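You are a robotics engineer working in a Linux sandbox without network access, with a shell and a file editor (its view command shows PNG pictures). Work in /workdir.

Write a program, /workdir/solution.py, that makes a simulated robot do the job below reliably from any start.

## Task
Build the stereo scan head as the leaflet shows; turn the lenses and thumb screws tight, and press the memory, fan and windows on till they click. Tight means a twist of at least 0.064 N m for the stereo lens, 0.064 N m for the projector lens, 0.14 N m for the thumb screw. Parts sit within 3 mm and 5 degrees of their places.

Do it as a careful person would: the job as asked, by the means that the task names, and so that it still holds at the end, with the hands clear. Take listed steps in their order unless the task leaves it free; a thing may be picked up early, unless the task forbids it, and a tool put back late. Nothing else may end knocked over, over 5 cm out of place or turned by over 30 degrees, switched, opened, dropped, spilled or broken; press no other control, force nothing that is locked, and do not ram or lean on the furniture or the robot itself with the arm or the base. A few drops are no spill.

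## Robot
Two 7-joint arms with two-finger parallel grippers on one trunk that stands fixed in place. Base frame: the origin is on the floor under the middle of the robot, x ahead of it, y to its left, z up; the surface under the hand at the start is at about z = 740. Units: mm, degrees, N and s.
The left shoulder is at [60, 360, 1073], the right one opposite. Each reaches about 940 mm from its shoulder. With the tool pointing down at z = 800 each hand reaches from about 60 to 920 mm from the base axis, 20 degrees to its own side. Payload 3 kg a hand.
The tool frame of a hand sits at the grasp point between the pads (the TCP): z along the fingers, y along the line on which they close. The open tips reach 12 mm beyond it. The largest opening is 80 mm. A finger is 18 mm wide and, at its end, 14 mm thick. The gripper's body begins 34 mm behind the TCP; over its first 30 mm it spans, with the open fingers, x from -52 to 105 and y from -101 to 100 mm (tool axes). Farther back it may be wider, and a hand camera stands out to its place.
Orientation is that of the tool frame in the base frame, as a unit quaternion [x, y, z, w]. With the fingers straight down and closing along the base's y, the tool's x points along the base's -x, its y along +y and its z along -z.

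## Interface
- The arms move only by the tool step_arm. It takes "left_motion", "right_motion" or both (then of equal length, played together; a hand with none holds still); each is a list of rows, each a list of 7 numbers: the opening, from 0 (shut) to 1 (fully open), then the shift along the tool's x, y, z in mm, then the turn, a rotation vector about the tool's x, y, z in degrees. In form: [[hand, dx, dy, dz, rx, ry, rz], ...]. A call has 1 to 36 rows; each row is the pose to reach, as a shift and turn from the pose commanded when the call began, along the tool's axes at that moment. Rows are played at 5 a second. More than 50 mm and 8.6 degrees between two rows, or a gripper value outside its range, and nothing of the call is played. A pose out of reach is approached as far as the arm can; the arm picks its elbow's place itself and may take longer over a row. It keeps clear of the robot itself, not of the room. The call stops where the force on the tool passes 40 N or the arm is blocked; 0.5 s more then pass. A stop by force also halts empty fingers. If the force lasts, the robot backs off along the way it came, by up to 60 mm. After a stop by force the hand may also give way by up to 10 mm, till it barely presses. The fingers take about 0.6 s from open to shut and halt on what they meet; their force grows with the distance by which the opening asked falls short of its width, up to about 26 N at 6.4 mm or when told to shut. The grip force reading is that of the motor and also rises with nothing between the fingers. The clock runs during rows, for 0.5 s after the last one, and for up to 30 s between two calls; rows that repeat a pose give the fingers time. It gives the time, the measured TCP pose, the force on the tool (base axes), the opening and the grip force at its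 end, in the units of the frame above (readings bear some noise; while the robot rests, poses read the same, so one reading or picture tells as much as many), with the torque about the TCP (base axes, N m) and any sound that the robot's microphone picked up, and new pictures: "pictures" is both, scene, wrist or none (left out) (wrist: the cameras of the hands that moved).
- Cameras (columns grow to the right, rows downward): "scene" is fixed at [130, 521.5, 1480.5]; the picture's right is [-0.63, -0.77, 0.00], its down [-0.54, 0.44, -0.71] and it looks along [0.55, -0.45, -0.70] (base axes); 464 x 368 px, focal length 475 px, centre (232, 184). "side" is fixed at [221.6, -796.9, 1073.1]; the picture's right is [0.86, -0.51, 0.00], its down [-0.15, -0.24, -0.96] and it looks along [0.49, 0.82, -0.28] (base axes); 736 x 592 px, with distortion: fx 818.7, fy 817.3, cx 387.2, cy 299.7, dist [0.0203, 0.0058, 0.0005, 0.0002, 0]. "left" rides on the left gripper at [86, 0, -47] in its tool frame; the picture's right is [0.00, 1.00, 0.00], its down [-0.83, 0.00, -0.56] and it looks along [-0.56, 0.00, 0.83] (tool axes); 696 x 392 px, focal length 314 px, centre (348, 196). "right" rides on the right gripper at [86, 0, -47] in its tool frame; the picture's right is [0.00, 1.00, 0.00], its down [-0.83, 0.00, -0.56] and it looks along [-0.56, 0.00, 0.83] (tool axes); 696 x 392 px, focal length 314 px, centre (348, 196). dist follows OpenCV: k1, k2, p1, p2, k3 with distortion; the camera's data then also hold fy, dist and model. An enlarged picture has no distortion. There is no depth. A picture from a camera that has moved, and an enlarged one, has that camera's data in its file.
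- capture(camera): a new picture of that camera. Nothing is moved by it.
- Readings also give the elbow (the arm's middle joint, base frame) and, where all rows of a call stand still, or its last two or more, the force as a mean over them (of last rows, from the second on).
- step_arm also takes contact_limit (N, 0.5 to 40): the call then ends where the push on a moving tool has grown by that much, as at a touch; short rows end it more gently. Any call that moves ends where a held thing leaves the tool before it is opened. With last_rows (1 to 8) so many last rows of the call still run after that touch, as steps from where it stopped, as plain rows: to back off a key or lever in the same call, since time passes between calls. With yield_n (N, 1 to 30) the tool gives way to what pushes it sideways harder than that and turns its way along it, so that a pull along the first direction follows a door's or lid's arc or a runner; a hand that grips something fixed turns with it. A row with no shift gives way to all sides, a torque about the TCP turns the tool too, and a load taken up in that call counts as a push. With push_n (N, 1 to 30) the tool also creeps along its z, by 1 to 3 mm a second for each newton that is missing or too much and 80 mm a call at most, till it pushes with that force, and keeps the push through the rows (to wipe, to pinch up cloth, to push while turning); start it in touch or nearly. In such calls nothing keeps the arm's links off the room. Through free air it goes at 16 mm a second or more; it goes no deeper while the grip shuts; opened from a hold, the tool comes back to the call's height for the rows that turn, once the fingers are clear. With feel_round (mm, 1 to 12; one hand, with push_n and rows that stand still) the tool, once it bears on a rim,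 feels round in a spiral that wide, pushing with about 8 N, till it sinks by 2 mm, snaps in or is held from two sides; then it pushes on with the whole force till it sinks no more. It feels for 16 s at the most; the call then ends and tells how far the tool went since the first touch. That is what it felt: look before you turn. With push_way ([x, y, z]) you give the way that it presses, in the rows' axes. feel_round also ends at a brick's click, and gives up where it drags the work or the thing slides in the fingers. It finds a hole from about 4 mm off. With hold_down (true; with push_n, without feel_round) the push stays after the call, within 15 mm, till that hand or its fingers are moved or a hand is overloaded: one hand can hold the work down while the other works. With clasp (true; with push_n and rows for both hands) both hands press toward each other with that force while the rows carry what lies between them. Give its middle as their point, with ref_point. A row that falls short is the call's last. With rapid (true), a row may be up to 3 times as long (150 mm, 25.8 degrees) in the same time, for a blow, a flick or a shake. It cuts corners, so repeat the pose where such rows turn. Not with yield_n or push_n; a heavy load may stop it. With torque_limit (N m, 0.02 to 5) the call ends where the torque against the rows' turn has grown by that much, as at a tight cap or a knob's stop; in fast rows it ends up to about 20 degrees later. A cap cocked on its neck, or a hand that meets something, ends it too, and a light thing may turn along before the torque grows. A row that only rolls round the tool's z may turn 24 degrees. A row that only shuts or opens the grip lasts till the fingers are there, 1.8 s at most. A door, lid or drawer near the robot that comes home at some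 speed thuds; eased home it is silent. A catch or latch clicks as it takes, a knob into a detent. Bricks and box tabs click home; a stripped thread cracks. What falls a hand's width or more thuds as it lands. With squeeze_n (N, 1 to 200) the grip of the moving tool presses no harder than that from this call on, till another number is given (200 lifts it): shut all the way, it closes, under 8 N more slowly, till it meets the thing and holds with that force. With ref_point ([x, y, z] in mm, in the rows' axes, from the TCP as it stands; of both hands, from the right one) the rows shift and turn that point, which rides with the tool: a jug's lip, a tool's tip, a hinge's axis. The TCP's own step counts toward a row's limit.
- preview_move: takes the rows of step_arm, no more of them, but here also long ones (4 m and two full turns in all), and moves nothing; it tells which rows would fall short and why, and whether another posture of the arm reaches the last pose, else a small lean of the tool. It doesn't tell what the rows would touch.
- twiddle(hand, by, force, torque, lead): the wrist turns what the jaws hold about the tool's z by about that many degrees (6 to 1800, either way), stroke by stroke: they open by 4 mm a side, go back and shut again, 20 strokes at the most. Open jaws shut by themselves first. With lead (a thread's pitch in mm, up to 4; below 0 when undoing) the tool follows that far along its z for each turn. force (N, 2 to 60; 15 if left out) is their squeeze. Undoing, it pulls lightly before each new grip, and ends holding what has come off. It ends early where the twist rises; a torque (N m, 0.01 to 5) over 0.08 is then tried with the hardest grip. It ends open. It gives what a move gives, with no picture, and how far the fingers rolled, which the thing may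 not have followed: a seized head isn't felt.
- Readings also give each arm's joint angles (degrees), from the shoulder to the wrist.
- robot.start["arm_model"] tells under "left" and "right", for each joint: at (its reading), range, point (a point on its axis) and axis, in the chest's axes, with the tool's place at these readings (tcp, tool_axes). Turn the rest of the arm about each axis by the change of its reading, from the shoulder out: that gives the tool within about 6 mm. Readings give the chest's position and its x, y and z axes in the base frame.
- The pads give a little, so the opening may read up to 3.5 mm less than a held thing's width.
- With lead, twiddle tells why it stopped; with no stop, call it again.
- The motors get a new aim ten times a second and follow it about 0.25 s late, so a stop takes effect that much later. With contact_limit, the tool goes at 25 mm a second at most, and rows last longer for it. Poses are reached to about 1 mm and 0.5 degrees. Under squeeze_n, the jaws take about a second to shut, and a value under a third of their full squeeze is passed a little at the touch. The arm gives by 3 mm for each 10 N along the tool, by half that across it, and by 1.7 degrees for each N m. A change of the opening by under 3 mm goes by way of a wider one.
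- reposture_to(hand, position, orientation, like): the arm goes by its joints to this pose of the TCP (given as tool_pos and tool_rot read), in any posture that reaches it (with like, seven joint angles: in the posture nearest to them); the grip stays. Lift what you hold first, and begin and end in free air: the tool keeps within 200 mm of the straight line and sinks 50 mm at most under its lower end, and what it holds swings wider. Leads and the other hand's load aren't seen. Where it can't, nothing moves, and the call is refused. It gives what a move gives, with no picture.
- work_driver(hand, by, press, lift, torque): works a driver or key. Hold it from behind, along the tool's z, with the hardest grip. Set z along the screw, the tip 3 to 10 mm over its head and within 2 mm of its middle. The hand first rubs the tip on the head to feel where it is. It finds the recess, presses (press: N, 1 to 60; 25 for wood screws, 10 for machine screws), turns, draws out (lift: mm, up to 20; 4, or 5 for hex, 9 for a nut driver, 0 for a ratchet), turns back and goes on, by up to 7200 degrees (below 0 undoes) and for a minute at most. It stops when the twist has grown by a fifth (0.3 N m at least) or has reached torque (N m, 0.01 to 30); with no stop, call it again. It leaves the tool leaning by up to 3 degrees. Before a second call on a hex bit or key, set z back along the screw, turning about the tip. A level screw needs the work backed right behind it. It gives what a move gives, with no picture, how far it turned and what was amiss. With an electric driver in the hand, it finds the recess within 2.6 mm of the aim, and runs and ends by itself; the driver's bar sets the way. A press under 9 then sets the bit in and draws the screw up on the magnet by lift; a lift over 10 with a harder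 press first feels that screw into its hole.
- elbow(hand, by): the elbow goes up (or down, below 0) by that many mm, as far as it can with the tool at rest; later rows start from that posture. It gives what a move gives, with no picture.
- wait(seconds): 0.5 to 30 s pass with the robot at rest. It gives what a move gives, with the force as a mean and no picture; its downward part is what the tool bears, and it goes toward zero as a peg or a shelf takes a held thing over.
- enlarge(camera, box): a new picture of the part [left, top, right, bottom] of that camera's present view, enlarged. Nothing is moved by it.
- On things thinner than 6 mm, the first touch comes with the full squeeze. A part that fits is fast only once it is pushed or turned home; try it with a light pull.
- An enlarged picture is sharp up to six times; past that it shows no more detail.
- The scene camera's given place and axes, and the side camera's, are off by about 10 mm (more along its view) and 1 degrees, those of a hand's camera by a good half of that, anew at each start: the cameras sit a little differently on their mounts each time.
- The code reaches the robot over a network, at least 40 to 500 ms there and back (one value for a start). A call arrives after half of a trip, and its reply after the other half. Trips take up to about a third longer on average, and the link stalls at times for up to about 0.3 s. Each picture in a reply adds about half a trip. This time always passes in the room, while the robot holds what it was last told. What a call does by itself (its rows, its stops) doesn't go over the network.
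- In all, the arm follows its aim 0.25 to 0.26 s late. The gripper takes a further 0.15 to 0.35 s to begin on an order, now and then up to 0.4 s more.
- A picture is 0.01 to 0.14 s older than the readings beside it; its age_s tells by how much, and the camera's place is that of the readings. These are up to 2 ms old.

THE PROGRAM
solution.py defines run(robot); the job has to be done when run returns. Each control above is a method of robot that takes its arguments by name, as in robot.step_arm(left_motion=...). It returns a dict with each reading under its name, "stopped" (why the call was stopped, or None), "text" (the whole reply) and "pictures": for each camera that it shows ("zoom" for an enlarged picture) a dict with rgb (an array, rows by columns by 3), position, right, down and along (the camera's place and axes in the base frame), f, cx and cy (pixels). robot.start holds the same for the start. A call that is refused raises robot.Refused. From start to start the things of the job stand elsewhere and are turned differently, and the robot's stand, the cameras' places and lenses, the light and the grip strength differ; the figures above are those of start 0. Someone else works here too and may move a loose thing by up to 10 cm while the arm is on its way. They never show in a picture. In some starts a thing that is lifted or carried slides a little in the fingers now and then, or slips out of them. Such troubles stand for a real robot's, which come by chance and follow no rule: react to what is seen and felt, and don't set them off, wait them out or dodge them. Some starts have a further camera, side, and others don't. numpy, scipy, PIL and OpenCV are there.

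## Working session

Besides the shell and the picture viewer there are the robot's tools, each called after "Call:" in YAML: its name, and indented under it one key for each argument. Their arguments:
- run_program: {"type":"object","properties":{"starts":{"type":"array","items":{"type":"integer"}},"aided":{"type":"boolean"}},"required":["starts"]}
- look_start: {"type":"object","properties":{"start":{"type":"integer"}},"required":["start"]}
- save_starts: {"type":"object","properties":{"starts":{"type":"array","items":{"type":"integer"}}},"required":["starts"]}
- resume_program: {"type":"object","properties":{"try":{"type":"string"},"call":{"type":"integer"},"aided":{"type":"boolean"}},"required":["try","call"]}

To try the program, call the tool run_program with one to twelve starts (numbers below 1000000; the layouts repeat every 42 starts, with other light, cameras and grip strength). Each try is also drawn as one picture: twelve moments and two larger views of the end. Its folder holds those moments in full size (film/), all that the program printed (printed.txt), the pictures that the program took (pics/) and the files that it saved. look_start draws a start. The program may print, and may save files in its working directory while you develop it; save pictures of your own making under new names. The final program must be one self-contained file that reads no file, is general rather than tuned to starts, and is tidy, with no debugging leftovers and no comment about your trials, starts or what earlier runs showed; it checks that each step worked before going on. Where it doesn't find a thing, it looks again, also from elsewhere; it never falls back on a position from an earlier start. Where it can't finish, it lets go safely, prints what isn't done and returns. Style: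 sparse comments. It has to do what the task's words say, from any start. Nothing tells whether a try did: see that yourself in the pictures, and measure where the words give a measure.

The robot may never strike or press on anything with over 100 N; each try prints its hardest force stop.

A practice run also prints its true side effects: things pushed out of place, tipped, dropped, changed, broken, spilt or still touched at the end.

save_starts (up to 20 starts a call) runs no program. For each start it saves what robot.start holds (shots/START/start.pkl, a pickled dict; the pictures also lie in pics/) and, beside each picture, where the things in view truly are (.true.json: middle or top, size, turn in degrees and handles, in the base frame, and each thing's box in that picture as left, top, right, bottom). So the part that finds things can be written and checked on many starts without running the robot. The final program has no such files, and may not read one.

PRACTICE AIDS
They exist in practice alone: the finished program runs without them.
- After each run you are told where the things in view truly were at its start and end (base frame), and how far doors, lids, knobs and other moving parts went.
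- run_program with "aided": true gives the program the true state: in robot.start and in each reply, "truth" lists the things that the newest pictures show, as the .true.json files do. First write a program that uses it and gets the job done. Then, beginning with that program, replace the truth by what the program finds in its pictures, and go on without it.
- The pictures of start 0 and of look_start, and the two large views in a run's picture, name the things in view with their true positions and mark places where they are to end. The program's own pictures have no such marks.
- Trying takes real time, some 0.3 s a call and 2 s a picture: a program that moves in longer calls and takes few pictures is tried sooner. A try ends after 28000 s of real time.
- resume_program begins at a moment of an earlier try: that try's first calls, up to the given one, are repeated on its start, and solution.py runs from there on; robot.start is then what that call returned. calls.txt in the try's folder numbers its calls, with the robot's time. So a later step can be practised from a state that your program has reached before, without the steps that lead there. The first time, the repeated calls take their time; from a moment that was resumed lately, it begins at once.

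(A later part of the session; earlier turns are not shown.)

```bash
cd /workdir && cat src/c_things.py src/c_x_fallen.py
```

```text
# ---------------------------------------------------------------- the kit

class Kind:
    """A sort of part. `period` is the turn after which it looks the same (0: round). `cue` is its colour, the height
    at which that shows and the least share of the outline that it fills. `grip` is the place along x, the lowest and
    highest level for the pads, and the widths across y and, if it may be held that way too, across x."""

    def __init__(self, name, shapes, period, cue, grip=None, mute=(), gap=1.5):
        self.name, self.period, self.cue, self.grip = name, period, cue, grip
        self.model = Model(shapes, mute, gap)
        self.solids = self.model.solids
        self.round = all(s[0] == 'rod' for s in self.solids)
        self.height = max(s[6] for s in self.solids)
        self.radius = max(math.hypot(abs(s[1]) + s[3], abs(s[2]) + s[4]) if s[0] == 'box' else abs(s[1]) + s[3] for s in self.solids)
        self.skin = np.concatenate([p for s in self.solids for z in s[5:] for p, _ in outline(s, z, 4)])


def pocket(w, d, x):
    return [box(w + 6.7, d + 6.7, 16, 23, x), rect(w + 2.8, d + 2.8, 23, x)]


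def window(name, outer, inner, colour):
    return Kind(name, [rod(outer, 5, 13), ring(inner, 13)], 0, (colour, 11, 0.3), (0, 6, 13, 2 * outer, 2 * outer), [rod(outer - 5, 0, 5)])


TRIM = [rect(300, 5.5, 16, 0, -35.75)] + [rod(3.75, 16, 24.8, x, y) for x, y in ((-96, -16), (-96, 16), (-28, 9), (-28, -16))]
CHASSIS = Kind('chassis', TRIM + [box(379.4, 77.4, 0, 16), rod(11.4, 16, 26, 89), ring(9.4, 26, 89)]
               + pocket(30, 30, -125) + pocket(30, 30, 125) + pocket(38, 42, 18) + pocket(22, 22, 58)
               + [s for k in (-1, 1) for s in (rod(7, 28, 83.7, 170 * k), box(15, 50.8, 16, 22, 173.4 * k))],
               360, ('blue', 16, 0), None, [box(11, 45, 22, 28, 173.4 * k) for k in (-1, 1)], 2.0)
COVER = Kind('cover', [box(369, 58, 0, 73)] + [ring(r, 73, x) for r, x in ((2.6, -170), (14, -125), (16, 18), (9, 58), (14, 125), (2.6, 170))],
             360, ('blue', 55, 0.6), (0, 45, 73, 58, None), gap=2.0)
BOARD = Kind('processor board', [box(78, 42, 0, 1.6), box(33.6, 33.6, 1.6, 11, -13), box(8.1, 37.1, 1.6, 9.3, 22),
                                 ring(2.15, 1.6, -34, -16), ring(2.15, 1.6, 34, 9)], 360, ('green', 2, 0.2), (-13, 3, 11, 33.6, None))
SINK = Kind('heat sink', [box(28, 27.8, 1, 20)], 180, ('orange', 15, 0.35), (0, 9.5, 20, 28, 28), gap=1.0)
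FAN = Kind('fan', [box(32.7, 32.7, 0, 12), ring(5, 12.6)], 90, ('black', 10, 0.5), (0, 2, 12, 32.7, 32.7))
MEMORY = Kind('memory module', [box(3, 32, 0, 24)], 180, ('blue', 16, 0.15), (0, 10, 24, None, 3), gap=1.0)
SCREW = Kind('thumb screw', [rod(10.6, 15.2, 24.4), rod(2, 0.8, 12)], 0, ('white', 24, 0), (0, 13.5, 24.4, 21.2, 21.2), [rod(5.3, 12, 15.2)], 1.0)
RACK = Kind('rack', [box(100, 48, 0, 18.2, -38), box(10.8, 39.7, 18.2, 25)], 360, ('blue', 34, 0), gap=2.0)
FULL_RACK = Kind('rack', RACK.solids + [box(3, 32, 25, 42), rod(10.6, 21.4, 30.6, -36), rod(10.6, 21.4, 30.6, -76)], 360, ('blue', 34, 0.02))
PROJECTOR = Kind('pattern projector', [box(37.3, 41.3, 0.9, 24), rod(11, 24, 30)], 180, ('yellow', 18, 0.4), (0, 9, 23.8, 42, 38))
CAMERA = Kind('camera module', [box(29.3, 29.3, 0.9, 26.4), rod(15, 26.6, 31.8), ring(12.9, 31.8)], 90, ('red', 16, 0.08), (0, 9, 26, 30, 30))
SLIDE = Kind('stripe slide', [rod(7, 1, 14.8), ring(5.5, 15)], 180, ('purple', 9, 0.15), (0, 7.5, 15, 14, 14), gap=1.0)
LENS = Kind('stereo lens', [rod(14.9, 3.6, 34), ring(12.2, 34)], 0, ('black', 20, 0.4), (0, 21, 34, 29.5, 29.5), [rod(12.5, 0, 3.6)])
BEAM_LENS = Kind('projector lens', [rod(15.5, 0, 34), ring(11.8, 34)], 0, ('dark', 34, 0.05), (0, 21, 34, 31, 31))
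CARTRIDGE = Kind('drying cartridge', [rod(8, 0, 29.8)], 0, ('orange', 18, 0.5), (0, 14, 30, 16, 16), gap=1.0)
TEXTURE = Kind('texture camera', [box(21.5, 21.5, 0.8, 40), rod(7, 40, 57)], 90, ('green', 24, 0.25), (0, 20, 40, 22, 22))
RED = window('red window', 18.5, 11.5, 'red')
GREEN = window('green window', 13.5, 6.6, 'green')
WHITE = window('white window', 20.5, 13.6, 'white')
RACKED = MEMORY, SCREW  # these cannot stand by themselves

LEAFLET = Model([rect(420, 300, 0, 0, 150)] + [rect(w, 262.5, 0, 0, 138.8) for w in (201.7, 403.4)]
                + [rect(403.4, 87.5, 0, 0, 138.8), rect(0, 262.5, 0, 0, 138.8)], gap=6.0)

HUES = {'red': (-20, 11), 'orange': (11, 36), 'yellow': (36, 62), 'green': (85, 165), 'blue': (198, 238), 'purple': (250, 300)}


# ---------------------------------------------------------------- finding things

def colour_mask(view, colour):
    if colour not in view.masks:
        hue, saturation, value = view.hsv
        if colour in ('dark', 'black'):
            mask = (value < (0.62 if colour == 'dark' else 0.38)) & ((saturation < 0.45) | (value < 0.25))
        elif colour == 'white':
            level = cv2.medianBlur(np.clip(value * 128, 0, 255).astype(np.uint8), 81) / 128
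            mask = (value > 1.12 * level) & (saturation < 0.2)
        else:
            low, high = HUES[colour]
            mask = ((hue - low) % 360 < high - low) & (saturation > 0.38) & (value > 0.15)
        view.masks[colour] = mask.astype(np.uint8)
    return view.masks[colour]


def colour_share(kind, T, views, colour):
    """How much of the thing's outline has the colour, in the view that shows most."""
    shares = [0.0]
    for v in views:
        points = apply(T, kind.skin)
        if v.shows(points).mean() > 0.6:
            inside = np.zeros(v.size[::-1], np.uint8)
            cv2.fillConvexPoly(inside, cv2.convexHull(np.round(v.project(points)).astype(np.int32)), 1)
            shares.append(colour_mask(v, colour)[inside > 0].mean())
    return max(shares)


def right_colour(kind, T, views):
    if kind is BEAM_LENS and colour_share(kind, T, views, 'black') > 0.45:
        return False
    return kind.radius > 100 or colour_share(kind, T, views, kind.cue[0]) >= kind.cue[2]


def plan_view(view, colour, z):
    """The colour's mask as seen from above at height z, 1 mm a pixel, and the place of its first pixel."""
    corner = np.array([440.0, -620.0])
    grid = np.stack(np.meshgrid(corner[0] + np.arange(540), corner[1] + np.arange(1240), [z], indexing='ij'), -1)[:, :, 0]
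    uv = view.project(grid)
    near = np.linalg.norm(grid - view.camera[:3, 3], axis=-1) < 2.6 * (view.camera[2, 3] - z)
    inside = near & ((uv >= 0) & (uv < view.size - 1)).all(-1)
    return sample(colour_mask(view, colour), uv) * inside.astype(np.uint8), corner


def disc(size):
    return cv2.getStructuringElement(cv2.MORPH_ELLIPSE, (size, size))


def bars(mask, corner, z, length):
    """Poses of the long blobs in a plan view."""
    count, labels, stats, _ = cv2.connectedComponentsWithStats(mask)
    for i in range(1, count):
        if stats[i, 2:4].max() > 0.35 * length:
            points = np.argwhere(labels == i) + corner
            middle = points.mean(0)
            way = np.linalg.eigh(np.cov(points.T))[1][:, 1]
            along = (points - middle) @ way
            yaw = math.degrees(math.atan2(way[1], way[0]))
            for end in (along.min() + length / 2, along.max() - length / 2):
                yield pose(*(middle + end * way), z, -90 + wrap(yaw + 90, 180))


def guesses(kind, view, floor):
    """Rough poses at which the view's colours suggest the thing."""
    colour, height, _ = kind.cue
    mask, corner = plan_view(view, colour, floor + height)
    if kind is CHASSIS:
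        thin = mask & ~cv2.dilate(cv2.morphologyEx(mask, cv2.MORPH_OPEN, disc(15)), disc(7))
        return [T @ pose(0, 35.75) for T in bars(cv2.dilate(thin, disc(5)), corner, floor, 304)]
    if kind is COVER:
        return list(bars(cv2.morphologyEx(cv2.dilate(mask, disc(5)), cv2.MORPH_OPEN, disc(21)), corner, floor, 385))
    _, _, stats, middles = cv2.connectedComponentsWithStats(cv2.morphologyEx(mask, cv2.MORPH_CLOSE, disc(5)))
    largest = 5 * kind.radius + 2 * kind.height
    return [pose(*(m[::-1] + corner), floor, -90) for s, m in zip(stats[1:], middles[1:]) if s[4] > 25 and s[2:4].max() < largest]


def settle(kind, T, views, radius, span):
    """Searches round a rough pose, over turns up to `span`, and fits."""
    views = [v for v in views if v.shows(apply(T, kind.skin)).mean() > (0.25 if kind.radius < 70 else 0.05)]
    if not views:
        return T, 0.0
    stride = math.degrees(2.5 / kind.radius)
    span = 0 if kind.round else min(span, kind.period / 2)
    T = search(kind.model, T, views, radius, 2.0 if radius > 5 else 1.0, np.arange(-(span // stride), span // stride + 1) * stride)
    T = fit(kind.model, T, views)
    return T, support(kind.model, T, views)[0]


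def find(kind, views, floor, allowed=lambda T: True, span=50):
    """Likely poses of the thing with their scores, the best first."""
    tried, found = [], []
    for view in views:
        for T in guesses(kind, view, floor):
            if not allowed(T) or any(distance(T, A) < 8 and abs(yaw_of(T) - yaw_of(A)) < 2 for A in tried):
                continue
            tried.append(T)
            big = kind.radius > 100
            T, score = settle(kind, T, views, 20 if big else 14, 3 if big else span)
            if score > 0.3 and allowed(T) and right_colour(kind, T, views):
                found.append((score, T))
    best = []
    for score, T in sorted(found, key=lambda f: -f[0]):
        if all(np.linalg.norm(T[:2, 3] - B[:2, 3]) > kind.radius for _, B in best):
            best.append((score, T))
    return best


def calibrate(views, T):
    """Fits the views' camera mount on the bare chassis, first by its coloured trim, and gives the chassis' pose."""
    trim, coloured = Model(TRIM, CHASSIS.solids[4:], 1.0), [v.colours_only() for v in views]
    for radius in (20, 6):
        alone = [search(trim, T, [v], radius, 1.5, np.arange(-2, 2.1, 0.5)) for v in coloured]
        T = adjust(trim, T, coloured, (3, 3, 2, 1.5, 1), alone)
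    return adjust(CHASSIS.model, T, views, (1.5, 1.2, 1.2, 1, 1, 0.8, 0.7, 0.6, 0.6))


def find_leaflet(views):
    T = search(LEAFLET, pose(920, 40, TABLE + 7, -90) @ turn([60, 0, 0]), views, 120, 5.0, range(-15, 16, 3))
    return fit(LEAFLET, T, views, reaches=(6, 4, 2.5, 2))


def along_stripes(T, view):
    """The slide's pose turned so that its y runs along its stripes."""
    axis = np.linspace(-5, 5, 81)
    grid = np.stack(np.meshgrid(axis, axis, [SLIDE.height]), -1)[:, :, 0]
    dy, dx = np.gradient(sample(view.tone, view.project(apply(T, grid)))[..., 0])
    across = np.angle(((dx + 1j * dy) ** 2)[np.hypot(grid[..., 0], grid[..., 1]) < 4.5].sum(), deg=True) / 2
    return T @ pose(yaw=across)


# ---------------------------------------------------------------- finding a thing however it lies

def surface(solids, gap):
    """Evenly spread points on the solids' outside, and their normals."""
    points, normals = [], []
    for s in solids:
        _, x, y, a, b, z0, z1 = s
        xs, ys, zs = (low + (np.arange(n) + 0.5) * (high - low) / n for low, high in ((x - a, x + a), (y - b, y + b), (z0, z1))
                      for n in [max(1, round((high - low) / gap))])
        for z, up in ((z0, -1), (z1, 1)):
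            face = patch(xs, ys, [z])
            points.append(face[signed_distance([s], face) < 0.01]), normals.append(np.tile([0, 0, up], (len(points[-1]), 1)))
        for p, way in (part for z in zs for part in outline(s, z, gap)):
            points.append(p), normals.append(np.cross(way, [0, 0, 1]))
    points, normals = np.concatenate(points), np.concatenate(normals)
    outside = signed_distance(solids, points + 0.3 * normals) >= 0
    return points[outside], normals[outside]


class Likeness:
    """A part as seen from any side: its edges, with further `marks`, and its colours. Later coats hide earlier ones."""

    def __init__(self, kind, marks, *coats):
        self.model, self.solids = Model(dict.fromkeys(kind.model.shapes + kind.solids + marks), gap=kind.model.gap), kind.solids
        self.colours = list(dict.fromkeys(c[0] for c in coats if c[0]))
        points, normals = surface(kind.solids, (kind.radius + kind.height / 2) / 16)
        colour = np.zeros(len(points), int)
        for name, shape in coats[1:]:
            colour[signed_distance([shape], points) < 0.05] = self.colours.index(name) if name else -1
        keep = np.random.default_rng(0).permutation(np.flatnonzero(colour >= 0))
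        self.points, self.normals, self.colour = points[keep], normals[keep], colour[keep]
        self.main = self.colours[0].split()[0]
        self.middle = points[colour == 0].mean(0) if kind in (BOARD, TEXTURE) else points.mean(0)

    def agreement(self, T, views, shifts=np.zeros((1, 3)), count=2000, bonus=0.0):
        """For each of the shifts, the share of the surface in view that has its colour, with a bonus for its area."""
        good, seen = np.zeros(len(shifts)), 1e-6
        for view in views:
            eye = apply(inv(T), view.camera[:3, 3])
            facing = (unit(eye - self.points) * self.normals).sum(1)
            front = np.flatnonzero(facing > 0.15)
            pick = front[:count]
            points = apply(T, self.points[pick])
            free = view.shows(points) & unhidden(self.points[pick] + 0.3 * self.normals[pick], eye, [(np.eye(4), self.solids)])
            uv, weight = view.project(points + shifts[:, None]), facing[pick] * free * max(1, len(front) / count)
            for i in set(self.colour[pick]):
                these = self.colour[pick] == i
                good += sample(colour_map(view, self.colours[i]), uv[:, these]) @ weight[these]
            seen += weight.sum()
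        return good / seen + bonus * np.log(good / len(self.points) + 0.02)


CHIPS = [box(3.1, 9.6, 10, 20.5, 0, y) for y in (-7, 7)]
CONTACTS = box(3.1, 29, 1, 5)
LIKENESS = {kind: Likeness(kind, *rest) for kind, *rest in (
    (BOARD, [], ['green'], ('grey', box(33.6, 33.6, 2, 11, -13)), (None, rect(30, 30, 11, -13)), ('grey', box(8.1, 37.1, 2, 9.3, 22))),
    (SINK, [], ['orange smooth'], ('ribbed', box(28, 27, 5, 20))),
    (FAN, [], ['black'], (None, rod(15, 0, 12)), ('black', ring(5, 0)), ('pale', ring(4.6, 12))),
    (MEMORY, CHIPS + [CONTACTS], ['blue'], ('black', CHIPS[0]), ('black', CHIPS[1]), ('yellow', CONTACTS)),
    (SCREW, [], ['grey'], ('ribbed', rod(10.6, 15.5, 24)), ('ribbed', rod(2, 0, 12))),
    (PROJECTOR, [], ['yellow'], ('grey', rod(11, 24.5, 30)), (None, ring(8, 30))),
    (CAMERA, [], ['red'], ('grey', rod(15, 26.6, 31.8)), (None, ring(12.9, 31.8))),
    (SLIDE, [], ['purple'], ('grey', ring(5.5, 14.8))),
    (LENS, [], ['black'], ('pale', rod(12.5, 0, 3.4)), ('black', ring(10, 0))),
    (BEAM_LENS, [ring(11, 0), ring(15.5, 16.8)], ['grey'], ('ribbed', rod(15.5, 0.5, 16.8)), ('grey smooth', rod(15.5, 17, 33.5))),
    (CARTRIDGE, [], ['orange']),
    (COVER, [], ['blue']),
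    (TEXTURE, [], ['green'], ('black', rod(7, 40.5, 57))),
    *((kind, [ring(kind.model.shapes[1][3] - 1, 0)], [colour], (None, rod(kind.model.shapes[1][3], 0, 13)))
      for kind, colour in ((RED, 'red'), (GREEN, 'green'), (WHITE, 'grey'))))}


def steepness(view, blur=0.0):
    tone = cv2.GaussianBlur(view.tone, (0, 0), blur) if blur else view.tone
    return np.sqrt(sum(np.square(d).sum(-1) for d in np.gradient(tone, axis=(0, 1))))


def colour_map(view, words):
    """How well each pixel suits the colour and finish, from 0 to 1."""
    if (words,) not in view.masks:
        hue, saturation, value = view.hsv
        vivid = np.clip((saturation - 0.22) / 0.16, 0, 1) * (value > 0.15)
        light = np.clip((value - 0.45) / 0.25, 0, 1)
        steep = cv2.GaussianBlur(steepness(view, 0.6), (0, 0), 3)
        ribbed = steep ** 2 / (steep ** 2 + 9 * np.percentile(steep, 30) ** 2)
        maps = {name: vivid * ((hue - low) % 360 < high - low) for name, (low, high) in HUES.items()}
        maps['green'] = np.clip((saturation - 0.1) / 0.1, 0, 1) * (value > 0.25) * (np.abs(hue - 130) < 35)
        maps.update(grey=1 - vivid, pale=(1 - vivid) * light, black=(1 - vivid) * (1 - light), ribbed=ribbed, smooth=1 - ribbed)
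        view.masks[words,] = np.float32(np.mean([maps[w] for w in words.split()], axis=0))
    return view.masks[words,]


def shadow(view, things, grow):
    """The pixels that the things cover."""
    mask = np.zeros(view.size[::-1], np.uint8)
    for thing in things:
        for s in thing.kind.solids:
            kind, x, y, a, b, z0, z1 = s
            rim = np.array([(math.cos(t), math.sin(t)) for t in np.arange(12) * math.pi / 6] if kind == 'rod' else [(1, 1), (1, -1), (-1, 1), (-1, -1)])
            points = apply(thing.T, [(*p, z) for p in rim * [a + grow, b + grow] + [x, y] for z in (z0, z1 + grow)])
            if (apply(inv(view.camera), points)[:, 2] > 10).all():
                cv2.fillConvexPoly(mask, cv2.convexHull(np.round(view.project(points)).astype(np.int32)), 1)
    return mask


ALIKE = {'red': 'red orange', 'orange': 'red orange yellow', 'yellow': 'orange yellow'}


def strangeness(kind, view, things, leaflet):
    """How much each pixel looks like the thing and not like those that are known."""
    colour, covers = LIKENESS[kind].main, [t for t in things if t.kind is COVER]
    others = [t for t in things if t.kind is not COVER]
    spots = view.on_plane(np.stack(np.meshgrid(*map(np.arange, view.size)), -1), TABLE)
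    across, _, ahead = np.moveaxis(apply(inv(leaflet), spots), -1, 0)
    on_table = (spots[..., 0] > 466) & (spots[..., 0] < 1100) & ((ahead > 8) | (np.abs(across) > 240))
    if kind is MEMORY:
        blue = colour_map(view, 'blue') * (1 - shadow(view, covers, 2))
        return np.maximum(blue, 2 * colour_map(view, 'yellow')) * (1 - 0.5 * shadow(view, others, 0)) * on_table
    if colour == 'black':
        return colour_map(view, colour) * (1 - shadow(view, [t for t in things if t.kind is not CHASSIS], 2)) * on_table
    if colour != 'grey':
        alike = [t for t in things if t.kind in LIKENESS and LIKENESS[t.kind].main in ALIKE.get(colour, colour)]
        return colour_map(view, colour) * (1 - shadow(view, alike, 2)) * (0.5 + 0.5 * on_table)
    steep = steepness(view)
    edges = cv2.morphologyEx(np.uint8(steep > 3 + 3 * np.median(steep)), cv2.MORPH_CLOSE, disc(9)) * colour_map(view, 'grey')
    edges *= on_table * (1 - 0.6 * shadow(view, things, 4)) * (1 - shadow(view, [t for t in things if t.kind is not CHASSIS], 2))
    on_blue = shadow(view, covers, -2) > shadow(view, [t for t in others if t.kind is not CHASSIS and t.middle[2] > TABLE + 80], 2)
    return np.where(on_blue, colour_map(view, 'pale'), edges)


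def places(kind, views, things, leaflet, near, radius, step):
    """Scores and points, the best first, at which several views show something like the thing."""
    axis = np.arange(-radius, radius + 1, step)
    size = np.sort(np.ptp(kind.skin, axis=0)) / 2
    points = patch(near[0] + axis, near[1] + axis, TABLE + np.arange(2, 110, step))
    points = points[(points[:, 0] > 455) & (np.abs(points[:, 2] - near[2]) <= radius)]
    room = Obstacles(things).clearance(points[:, None])
    points = points[(room > size[0] - step - 3) & (room < size[2] + step)]
    total, count = np.zeros(len(points)), np.zeros(len(points))
    for v in views:
        scale = v.f / np.linalg.norm(v.camera[:3, 3] - near)
        blurred = cv2.GaussianBlur(np.float32(strangeness(kind, v, things, leaflet)), (0, 0), 0.6 * min(size[2], 22) * scale)
        seen = v.shows(points)
        total, count = total + seen * np.sqrt(np.minimum(sample(blurred, v.project(points)), 1)), count + seen
    scores, found = (total / (count + 0.5)) ** 2 / (1 + (np.linalg.norm((points - near)[:, :2], axis=1) / 250) ** 2), []
    while len(found) < 4 and scores.max(initial=0) > 0.04:
        found.append((scores.max(), points[scores.argmax()]))
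        scores[np.linalg.norm(points - found[-1][1], axis=1) < min(2 * size[2] + 8, 60)] = 0
    return found


def attitudes(kind, step):
    """Orientations, some `step` degrees apart, that differ in looks."""
    period = 0 if kind.round else kind.period
    for tilt in np.linspace(0, 180, 2 * round(90 / step) + 1):
        for yaw in np.linspace(0, 360, max(1, round(360 / step * math.sin(math.radians(tilt)))), endpoint=False):
            for spin in np.linspace(0, period, max(1, round(period / step)), endpoint=False):
                yield pose(yaw=yaw) @ turn([tilt, 0, 0]) @ pose(yaw=spin)


def refine(kind, T, views):
    """Fits all six ways, and scores the result by edges and colours."""
    look = LIKENESS[kind]
    T = fit(look.model, T, views, np.array([5, 5, 5, 0.2, 0.2, 1e-4 if kind.round else 0.2]), T @ pose(z=kind.height / 2))
    return (support(look.model, T, views)[0] + 2 * look.agreement(T, views)[0]) / 3, T


def by_lettering(T, views):
    """The cartridge's pose, turned over if the word on its side reads upside down."""
    angle, z = np.meshgrid(np.radians(np.arange(0, 360, 2)), np.arange(22, 7.9, -0.25))
    normals = np.stack([np.cos(angle), np.sin(angle), 0 * z], -1)
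    points, ink, seen = apply(T, 8 * normals + z[..., None] * [0, 0, 1]), 0, 0.1
    for v in views:
        weight = np.maximum((unit(v.camera[:3, 3] - points) * (normals @ T[:3, :3].T)).sum(-1) - 0.25, 0) * v.shows(points)
        red = sample(v.rgb[..., 0], v.project(points))
        ink, seen = ink + weight * np.clip(0.9 - red / (np.median(red, axis=0) + 1), 0, 1), seen + weight
    ink = np.float32(np.tile(ink / seen, 2))
    word = np.float32(np.tile(cv2.putText(np.zeros((49, 90), np.uint8), 'DRY', (22, 28), cv2.FONT_HERSHEY_SIMPLEX, 0.72, 1, 2), 2))
    as_is, over = (cv2.matchTemplate(a, word, cv2.TM_CCORR).max() for a in (ink, ink[::-1, ::-1].copy()))
    return T if as_is >= over else T @ pose(z=CARTRIDGE.height) @ turn([180, 0, 0])


def best_of(scored, count):
    return [M for _, M in sorted(scored, key=lambda s: -s[0])[:count]]


class Sighting:
    """Weighs poses of a thing near `point` against a few views. Poses named M are those of its middle."""

    def __init__(self, kind, views, point, obstacles):
        self.kind, self.look, self.point, self.obstacles = kind, LIKENESS[kind], point, obstacles
        self.foot = pose(*-self.look.middle)
        ball = point + patch(*[np.linspace(-1, 1, 7) * (kind.radius + 5)] * 2, np.linspace(-4, kind.radius, 4))
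        self.views = [copy.copy(v) for v in views]
        for v in self.views:
            v.blockers = [(T, [s]) for T, solids in v.blockers for s in solids if unhidden(ball, v.camera[:3, 3], [(T, [s])]).mean() < 0.97]

    def sunk(self, T, shifts):
        points = apply(T, self.kind.skin[::3]) + shifts[:, None]
        depth = np.maximum(TABLE - 2 - points[..., 2].min(1), -8 - self.obstacles.clearance(points))
        return np.clip(0.04 * depth, 0, 0.2)

    def rough(self, M, step, n, edges=True):
        T, shifts = M @ self.foot, patch(*[step * np.arange(-n, n + 1)] * 3)
        scores = self.look.agreement(T, self.views, shifts, 60, 0.2)
        if edges:
            scores += contrast(self.look.model, T, self.views, shifts, step, 50) - self.sunk(T, shifts)
        return scores.max(), pose(*shifts[scores.argmax()]) @ M

    def exact(self, T):
        score, T = refine(self.kind, T, self.views)
        shown = sum(len(Edges(self.look.model, T, v).uv) for v in self.views)
        return score + 0.1 * math.log(shown + 1) - self.sunk(T, np.zeros((1, 3)))[0], T

    def turns(self, angle):
        return [turn(r) for r in patch([-angle, 0, angle], [-angle, 0, angle], [0] if self.kind.round else [-angle, 0, angle])]

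    def sure(self, T):
        """The pose, if the views bear it out."""
        edges, colours = support(self.look.model, T, self.views)[0], self.look.agreement(T, self.views)[0]
        note('   sighting', self.kind.name, edges, colours, T[:3, 3], tilt_of(T))
        return T if edges > 0.5 and colours > 0.6 and edges + colours > 1.3 else None

    def follow(self, T, reach, swing):
        """The thing's pose, from one that is off by up to `reach` mm and `swing` degrees."""
        found = [T @ inv(self.foot)]
        while reach > 2:
            found = best_of((self.rough(M @ R, reach / 3, 3) for M in found for R in self.turns(swing / 1.5)), 4)
            reach, swing = reach / 2, swing / 2
        return self.sure(best_of(map(self.exact, [T] + [M @ self.foot for M in found]), 1)[0])

    def recognise(self):
        """The thing's pose, however it lies."""
        kind, foot, rough = self.kind, self.foot, self.rough
        found = [pose(*self.point) @ R for R in attitudes(kind, 15 if kind.round else 22.5)]
        for step in () if kind.round else (kind.radius / 3, kind.radius / 7):
            found = best_of((rough(M, step, 2, False) for M in found), max(200, len(found) // 3))
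        found = best_of((rough(M, 3, 3 if kind.round else 2) for M in found[:300]), 40 if kind.round else 10)
        found = [best_of((rough(M @ R, 1.5, 1) for R in self.turns(6)), 1)[0] for M in found]
        found = best_of((self.exact(M @ foot) for M in found), 2)
        faces = [0, 0, 0], [180, 0, 0], [90, 0, 0], [-90, 0, 0], [0, 90, 0], [0, -90, 0]
        twins = [turn(faces[1])] if kind.round else [turn(r) @ pose(yaw=yaw) for yaw in range(0, kind.period, 90) for r in faces]
        half = pose(z=kind.height / 2)
        found += [M @ foot for M in best_of((rough(T @ half @ R @ inv(foot @ half), 1.5, 3) for T in found for R in twins), 6)]
        T = best_of(map(self.exact, found), 1)[0]
        return self.sure(by_lettering(T, self.views) if kind is CARTRIDGE else T)
```

```bash
cd /workdir && cat src/d_arm.py src/e_plan.py
```

```text
# ---------------------------------------------------------------- arms

DOWN = turn([0, 180, 0])
CAMERA_AT = np.array([86.0, 0.0, -48.0])
CAMERA_WAY = np.array([-0.563, 0.0, 0.827])


def hand_pose(position, yaw, pitch=0.0):
    """Fingers down. At yaw 0 the camera is on the robot's side; pitch swings the tips away from the camera."""
    return pose(*position, yaw) @ turn([0, -pitch, 0]) @ DOWN


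def lean_and_yaw(T):
    """Splits a hand's orientation into a lean (rotation vector) after a turn about the vertical."""
    up = -T[:3, 2]
    lean = unit(np.array([-up[1], up[0], 0])) * math.degrees(math.acos(np.clip(up[2], -1, 1)))
    return lean, yaw_of(turn(-lean) @ T @ DOWN)


def finger_solids(width):
    half = width / 2
    return [s for k in (-1, 1) for s in (box(20, 15, -10, 11, 0, k * (half + 7)), box(22, 22, -40, -10, 0, k * (half + 17)))]


class Trouble(Exception):
    pass


class Lost(Trouble):
    """A thing is not where it was thought to be."""


class Missing(Lost):
    """A thing has gone before it was touched."""


class Regrip(Trouble):
    """The held thing has to be set down and taken anew."""


class Arm:
    """Tracks the commanded pose (`aim`), about which the measured one (`at`) scatters, and the thing it holds."""

    def __init__(self, robot, side):
        self.robot, self.side = robot, side
        self.sign = 1 if side == 'left' else -1
        self.shoulder = np.array([60.0, 360.0 * self.sign, 1073.0])
        self.mount = np.zeros(7)
        self.held = self.hold = self.seen = self.held_width = None
        self.clicked = False
        self.read(robot.start)
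        self.opening = self.width
        self.resync()

    def read(self, reply):
        self.reply = reply
        self.at = np.eye(4)
        self.at[:3, :3] = Rotation.from_quat(reply[self.side + '_tool_rot']).as_matrix()
        self.at[:3, 3] = reply[self.side + '_tool_pos']
        self.width = reply[self.side + '_width']
        self.force = np.array(reply[self.side + '_wrist_force'], float)
        self.clicked |= 'snap' in reply.get('text', '')
        if self.held:
            self.held.T = self.at @ self.hold

    def resync(self):
        give = self.force @ self.at[:3, :3] * [0.15, 0.15, 0.3] * (np.linalg.norm(self.force) > 2)
        self.aim, self.doubt = self.at @ pose(*-give), np.array([4.0, 0.1])

    def forearm(self, T):
        """The way that the forearm points with the elbow up, along the tool's axes."""
        x, y, z = T[:3, 3] - 207 * T[:3, 2] - self.shoulder
        span = min(max(math.hypot(x, y, z) - 70, 100), 719)
        dip = math.acos((393 ** 2 + span ** 2 - 327 ** 2) / (786 * span)) - math.atan2(z, math.hypot(x, y)) - 0.21
        return unit(np.array([x, y, -math.hypot(x, y) * math.tan(min(dip, 1.4))])) @ T[:3, :3]

    def wrist_turn(self, T):
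        """How far the last joint is from the middle of its range at T, in degrees."""
        x, y, _ = self.forearm(T)
        return wrap(self.sign * math.degrees(math.atan2(-y, -x)) + 48)

    def wrist(self, T):
        return apply(T, [*-88 * unit(self.forearm(T)[:2]), -207])

    def spare_reach(self, T):
        offset = T[:3, 3] - 207 * T[:3, 2] - self.shoulder
        along = offset @ T[:3, 2]
        return 717 - math.hypot(math.sqrt(offset @ offset - along ** 2) - 88, along)

    def reaches(self, T, spare=6):
        return self.spare_reach(T) > spare and abs(self.wrist_turn(T)) < 160 and T[1, 3] * self.sign > -230

    def between(self, A, B, speed):
        (lean_a, yaw_a), (lean_b, yaw_b) = lean_and_yaw(A), lean_and_yaw(B)
        spin = self.sign * (self.wrist_turn(B) - self.wrist_turn(A))
        spin += wrap(yaw_b - yaw_a - spin)
        angle = abs(spin) + np.linalg.norm(lean_b - lean_a)
        n = max(1, math.ceil(np.linalg.norm(B[:3, 3] - A[:3, 3]) / speed), math.ceil(angle / 8))
        path = []
        for t in np.arange(1, n + 1) / n:
            T = turn(lean_a + t * (lean_b - lean_a)) @ pose(yaw=yaw_a + t * spin) @ DOWN
            T[:3, 3] = A[:3, 3] + t * (B[:3, 3] - A[:3, 3])
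            path.append(T)
        return path

    def play(self, path, opening=None, **options):
        """One call through the poses of `path`. Tells whether it ran to its end."""
        self.opening = self.opening if opening is None else float(np.clip(opening, 0, 80))
        steps = [inv(self.aim) @ T for T in path]
        rows = [[min(1.0, self.opening / 80)] + [float(x) for x in (*D[:3, 3], *rotvec_of(D))] for D in steps]
        self.read(self.robot.step_arm(**{self.side + '_motion': rows}, **options))
        whole = not self.reply['stopped'] and 'out of reach' not in self.reply['text']
        if self.held and (self.width < 0.3 * self.held_width or 'left the tool' in str(self.reply['stopped'])):
            self.resync()
            name, self.held = self.held.kind.name, None
            raise Lost(f'the {name} has left the fingers')
        error = inv(path[-1]) @ self.at
        if not whole or {'push_n', 'yield_n'} & set(options) or np.linalg.norm(error[:3, 3]) > 9:
            self.resync()
            return whole
        strides = np.linalg.norm(np.diff([self.aim[:3, 3]] + [T[:3, 3] for T in path], axis=0), axis=1)
        self.aim = path[-1].copy()
        if strides.sum() > 0.4 and np.linalg.norm(self.force) < 4.5:
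            scatter = np.array([0.45 ** 2 + (0.04 * strides[-5:].max()) ** 2, 0.12 ** 2])
            self.doubt += [strides.sum() ** 2 * math.radians(1) ** 2 * self.doubt[1] + 0.005, 0.0005]
            gain = self.doubt / (self.doubt + scatter)
            self.aim = nudge(self.aim, np.r_[gain[0] * error[:3, 3], gain[1] * np.radians(rotvec_of(error))])
            self.doubt *= 1 - gain
        return True

    def move(self, *legs, speed=40.0, opening=None, **options):
        """Goes through poses; a leg may also be (pose, mm per row)."""
        path, last = [], self.aim
        for leg in legs:
            goal, stride = leg if isinstance(leg, tuple) else (leg, speed)
            if not np.allclose(goal, last, atol=1e-6):
                path += self.between(last, goal, stride)
            last = goal
        path += [last] * 2
        while path:
            n = 1
            while n < min(36, len(path)) and np.linalg.norm(rotvec_of(inv(self.aim) @ path[n])) < 160:
                n += 1
            if not self.play(path[:n], opening, **options):
                return False
            path = path[n:]
        return True

    def wound(self):
        joints = self.reply[self.side + '_joint angles']
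        return abs(joints[0]) > 75 or abs(joints[2]) > 55

    def unwind(self):
        """Back to the elbow-up posture; the hand has to be in free air."""
        offset = self.at[:3, 3] - self.shoulder
        like = [-self.sign * math.degrees(math.atan2(offset[1], offset[0])), 0, 0, 120, 0, 60, float(self.wrist_turn(self.at)) - 48]
        with contextlib.suppress(self.robot.Refused):
            self.read(self.robot.reposture_to(hand=self.side, position=[float(x) for x in self.at[:3, 3]], like=like,
                                              orientation=[float(x) for x in Rotation.from_matrix(self.at[:3, :3]).as_quat()]))
            self.resync()

    def home_in(self, goal, within=0.35):
        """Small corrections till the measured place is right, the height aside."""
        for attempt in range(12):
            miss = goal[:3, 3] - self.at[:3, 3]
            if math.hypot(*miss[:2]) < within * (1 + attempt / 10) and abs(miss[2]) < 0.9:
                return
            self.play([raised(goal, 0.5)] + [goal] * 3)

    def grip(self, opening, **options):
        self.play([self.aim] * 3, opening, **options)

    def take(self, thing, hold):
        self.held, self.hold, self.held_width = thing, hold, self.width
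        thing.T = self.at @ hold

    def slid(self, drop):
        down = inv(self.at) @ raised(self.at, -drop)
        self.seen = down @ self.seen
        self.take(self.held, down @ self.hold)

    def let_go(self, margin=3.5):
        self.held = None
        self.grip(self.width + 1 + 2 * margin)

    def twiddle(self, **options):
        self.held = None
        self.read(self.robot.twiddle(hand=self.side, **options))
        self.resync()
        self.opening = self.width

    def press(self, force, rows=8, **options):
        """Pushes straight down."""
        way = [float(x) for x in -self.aim[2, :3]]
        return self.play([self.aim] * rows, push_n=force, push_way=way, **options)

    def look(self, target=None, radius=0.0):
        """A picture; enlarged round `target` where that is in view."""
        picture = None
        if target is not None:
            camera = nudge(self.at @ pose(*CAMERA_AT) @ turn([0, -34.25, 0]) @ pose(yaw=90), self.mount)
            x, y, depth = apply(inv(camera), target)
            half = max(radius * 314 / max(depth, 1), 33)
            if half < 170:
                u = np.clip(348 + 314 * x / depth, half * 1.775, 696 - half * 1.775)
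                v = np.clip(196 + 314 * y / depth, half, 392 - half)
                frame = [u - half * 1.775, v - half, u + half * 1.775, v + half]
                picture = self.robot.enlarge(camera=self.side, box=[round(float(k)) for k in frame])['pictures']['zoom']
        picture = picture or self.robot.capture(camera=self.side)['pictures'][self.side]
        return View(dict(picture, position=apply(self.at, CAMERA_AT)), self.mount, [(self.at, finger_solids(self.width))])


# ---------------------------------------------------------------- planning

BODY = np.concatenate([patch(np.linspace(-32, 32, 8), np.linspace(-101, 101, 25), [-34]),
                       patch([-32, 32], np.linspace(-101, 101, 25), [-60]),
                       patch([-52, -42], np.linspace(-32, 32, 8), [-55]), patch([42, 52, 62], [-6, 6], [-52]),
                       patch(np.linspace(70, 102, 5), np.linspace(-20, 20, 5), [-35]), patch([108], [-20, 0, 20], [-58, -75]),
                       patch([-52], [-32, 0, 32], [-90]), patch([-32, 32], np.linspace(-101, 101, 9), [-100])]
                      + [outline(ring(50, z), z, 25)[0][0] for z in (-125, -160)])
WRIST = 65 * unit(patch([-1, 0, 1], [-1, 0, 1], [-0.7]))
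PITCHES = sorted(range(-35, 36, 5), key=abs)
MARGINS = ((7, 0), (3.5, 1.5), (2, 4))  # room beside each pad before it closes, and what that costs


@functools.lru_cache(None)
def hand_skin(width):
    """Points on the underside of the gripper's body, the camera and the fingers, in the tool frame."""
    half, parts = width / 2, [BODY]
    for k in (-1, 1):
        parts += [patch([-9, 0, 9], k * (half + np.array([0, 7, 14])), [12, 3]),
                  patch([-10, 0, 10], k * (half + np.array([2, 10, 18])), [-8]),
                  patch([-10.5, 0, 10.5], k * (half + np.array([4, 15, 26])), [-20])]
    return np.concatenate(parts)


def hand_solids(width):
    half = width / 2
    fingers = [s for k in (-1, 1) for s in (box(18, 14, -6, 12, 0, k * (half + 7)), box(21, 22, -34, -6, 0, k * (half + 15)))]
    return fingers + [box(64, 202, -100, -34), box(20, 64, -90, -55, -42), box(40, 12, -70, -52, 52), box(38, 40, -75, -35, 89), rod(50, -260, -100)]


class Thing:
    def __init__(self, kind, T):
        self.kind, self.T = kind, T
        self.stood = None  # its last place on the table

    @property
    def stands(self):
        return tilt_of(self.T) < 1

    @property
    def middle(self):
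        return apply(self.T, [0, 0, self.kind.height / 2])

    def covers(self, point):
        x, y, _ = apply(inv(self.T), point)
        return any(abs(x - s[1]) < s[3] + 3 and abs(y - s[2]) < s[4] + 3 for s in self.kind.solids)


class Obstacles:
    """Things, the table and the slanting leaflet. What stands upright counts as solid down to the table."""

    def __init__(self, things, leaflet=None):
        self.leaflet, self.bodies = leaflet, []
        for thing in things:
            solids, skin = thing.kind.solids, apply(thing.T, thing.kind.skin)
            if tilt_of(thing.T) < 5:
                solids = [(*s[:5], TABLE - 50 - thing.T[2, 3], s[6]) for s in solids]
            self.bodies.append((inv(thing.T), solids, skin.min(0) - [25, 25, np.inf], skin.max(0) + 25))

    def clearance(self, points):
        """The least distance of each set of points (the last but one axis) from any obstacle."""
        least = points[..., 2] - TABLE
        if self.leaflet is not None:
            q = apply(inv(self.leaflet), points)
            least = np.minimum(least, np.maximum(q[..., 2], np.abs(q[..., 0]) - 215) - 4)
        flat, gaps = points.reshape(-1, 3), least.ravel()
        low, high = flat.min(0), flat.max(0)
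        for frame, solids, start, end in self.bodies:
            if (low < end).all() and (high > start).all():
                near = np.flatnonzero(((flat > start) & (flat < end)).all(1))
                gaps[near] = np.minimum(gaps[near], signed_distance(solids, apply(frame, flat[near])))
        return gaps.reshape(least.shape).min(-1)


def grasp_pose(kind, yaw, tips, pitch):
    """The hand in the part's frame, with the pads' lowest corner at the level `tips`."""
    x, _, top = kind.grip[:3]
    middle = (tips + min(top, tips + 18)) / 2
    G = hand_pose((x, 0, middle), yaw, pitch)
    level = tips + 12 * math.cos(math.radians(pitch)) + 9 * abs(math.sin(math.radians(pitch)))
    return G @ pose(z=(level - middle) / G[2, 2])


def backed(H, by):
    """The hand drawn up by so much, without shifting across its pads."""
    return pose(*by * unit([0, 0, 1] - H[2, 1] * H[:3, 1])) @ H


def clears(kind, G):
    """Whether the gripper's body and the camera stay off the part itself."""
    return Obstacles([Thing(kind, pose(z=TABLE))]).clearance(apply(raised(G, TABLE), BODY)) > 3


def grip_width(kind, yaw):
    return kind.grip[3] if yaw % 180 < 45 else kind.grip[4]


def stance_cost(arm, hands, width, obstacles, least=0.4):
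    """What it costs to have the hand at each of these poses with that opening."""
    cost = np.array([abs(arm.wrist_turn(H)) / 150 + 3 / arm.spare_reach(H) if arm.reaches(H) else np.inf for H in hands])
    able = np.isfinite(cost)
    if able.any():
        skin = hand_skin(width)
        room = obstacles.clearance(np.array([np.r_[apply(H, skin), arm.wrist(H) + WRIST] for H in np.array(hands)[able]]))
        cost[able] += np.where(room > least, 8 * np.exp(-room / 2.5), np.inf)
    return cost


Plan = collections.namedtuple('Plan', 'cost arm grasp goal width margin handover loose', defaults=(None,) * 7)
NO_PLAN = Plan(np.inf)


def cheapest(plans):
    return min(plans, key=lambda p: p.cost, default=NO_PLAN)


def plan(arm, kind, start, goal, obstacles, pitches=PITCHES):
    """The cheapest grasp that serves both at `start` and at `goal`. For a part with no front the goal's yaw is chosen."""
    low, top = kind.grip[1:3]
    yaws = [y for y in range(0, 360, 15 if kind.round else 90) if grip_width(kind, y)]
    best = NO_PLAN
    for pitch in pitches:
        for tips in np.arange(low, max(top - 6.5, low) + 0.1, 2.0):
            fixed = abs(pitch) / 6 + max(0, 14 - (top - tips)) ** 2 / 25
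            for width in {grip_width(kind, yaw) for yaw in yaws}:
                if fixed >= best.cost:
                    continue
                ways = [grasp_pose(kind, yaw, tips, pitch) for yaw in yaws if grip_width(kind, yaw) == width]
                ways = [G for G in ways if clears(kind, G)]
                put = stance_cost(arm, [goal @ G for G in ways], width + 6, obstacles)
                for margin, penalty in MARGINS:
                    if not ways or fixed + penalty + put.min() >= best.cost:
                        continue
                    take = stance_cost(arm, [start @ G for G in ways], min(width + 2 * margin, 80), obstacles)
                    total = take[:, None] + put + fixed + penalty
                    if kind.period:
                        total[~np.eye(len(ways), dtype=bool)] = np.inf
                    i, j = np.unravel_index(total.argmin(), total.shape)
                    if total[i, j] < best.cost:
                        best = Plan(total[i, j], arm, ways[i], goal @ ways[j] @ inv(ways[i]), width, margin)
    return best


def plan_stretch(arm, start, obstacles):
    """A grasp for a cover beyond upright reach: off its middle, or with the hand rolled across its top."""
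    best = NO_PLAN
    for u in (0, 30, 60):
        for roll in range(0, 21, 2):
            fixed = u / 40 + roll / 3
            if fixed < best.cost:
                rolled = pose(-arm.sign * u, 0, 63) @ turn([roll, 0, 0]) @ pose(z=-63)
                grasps = [rolled @ grasp_pose(COVER, yaw, tips, pitch) for yaw in (0, 180) for pitch in PITCHES for tips in (52, 56)]
                grasps = [G for G in grasps if clears(COVER, G)]
                cost = stance_cost(arm, [start @ G for G in grasps], 76, obstacles) + fixed
                if cost.min() < best.cost:
                    best = Plan(cost.min(), arm, grasps[cost.argmin()], None, 58 + roll / 5, 8)
    return best
```

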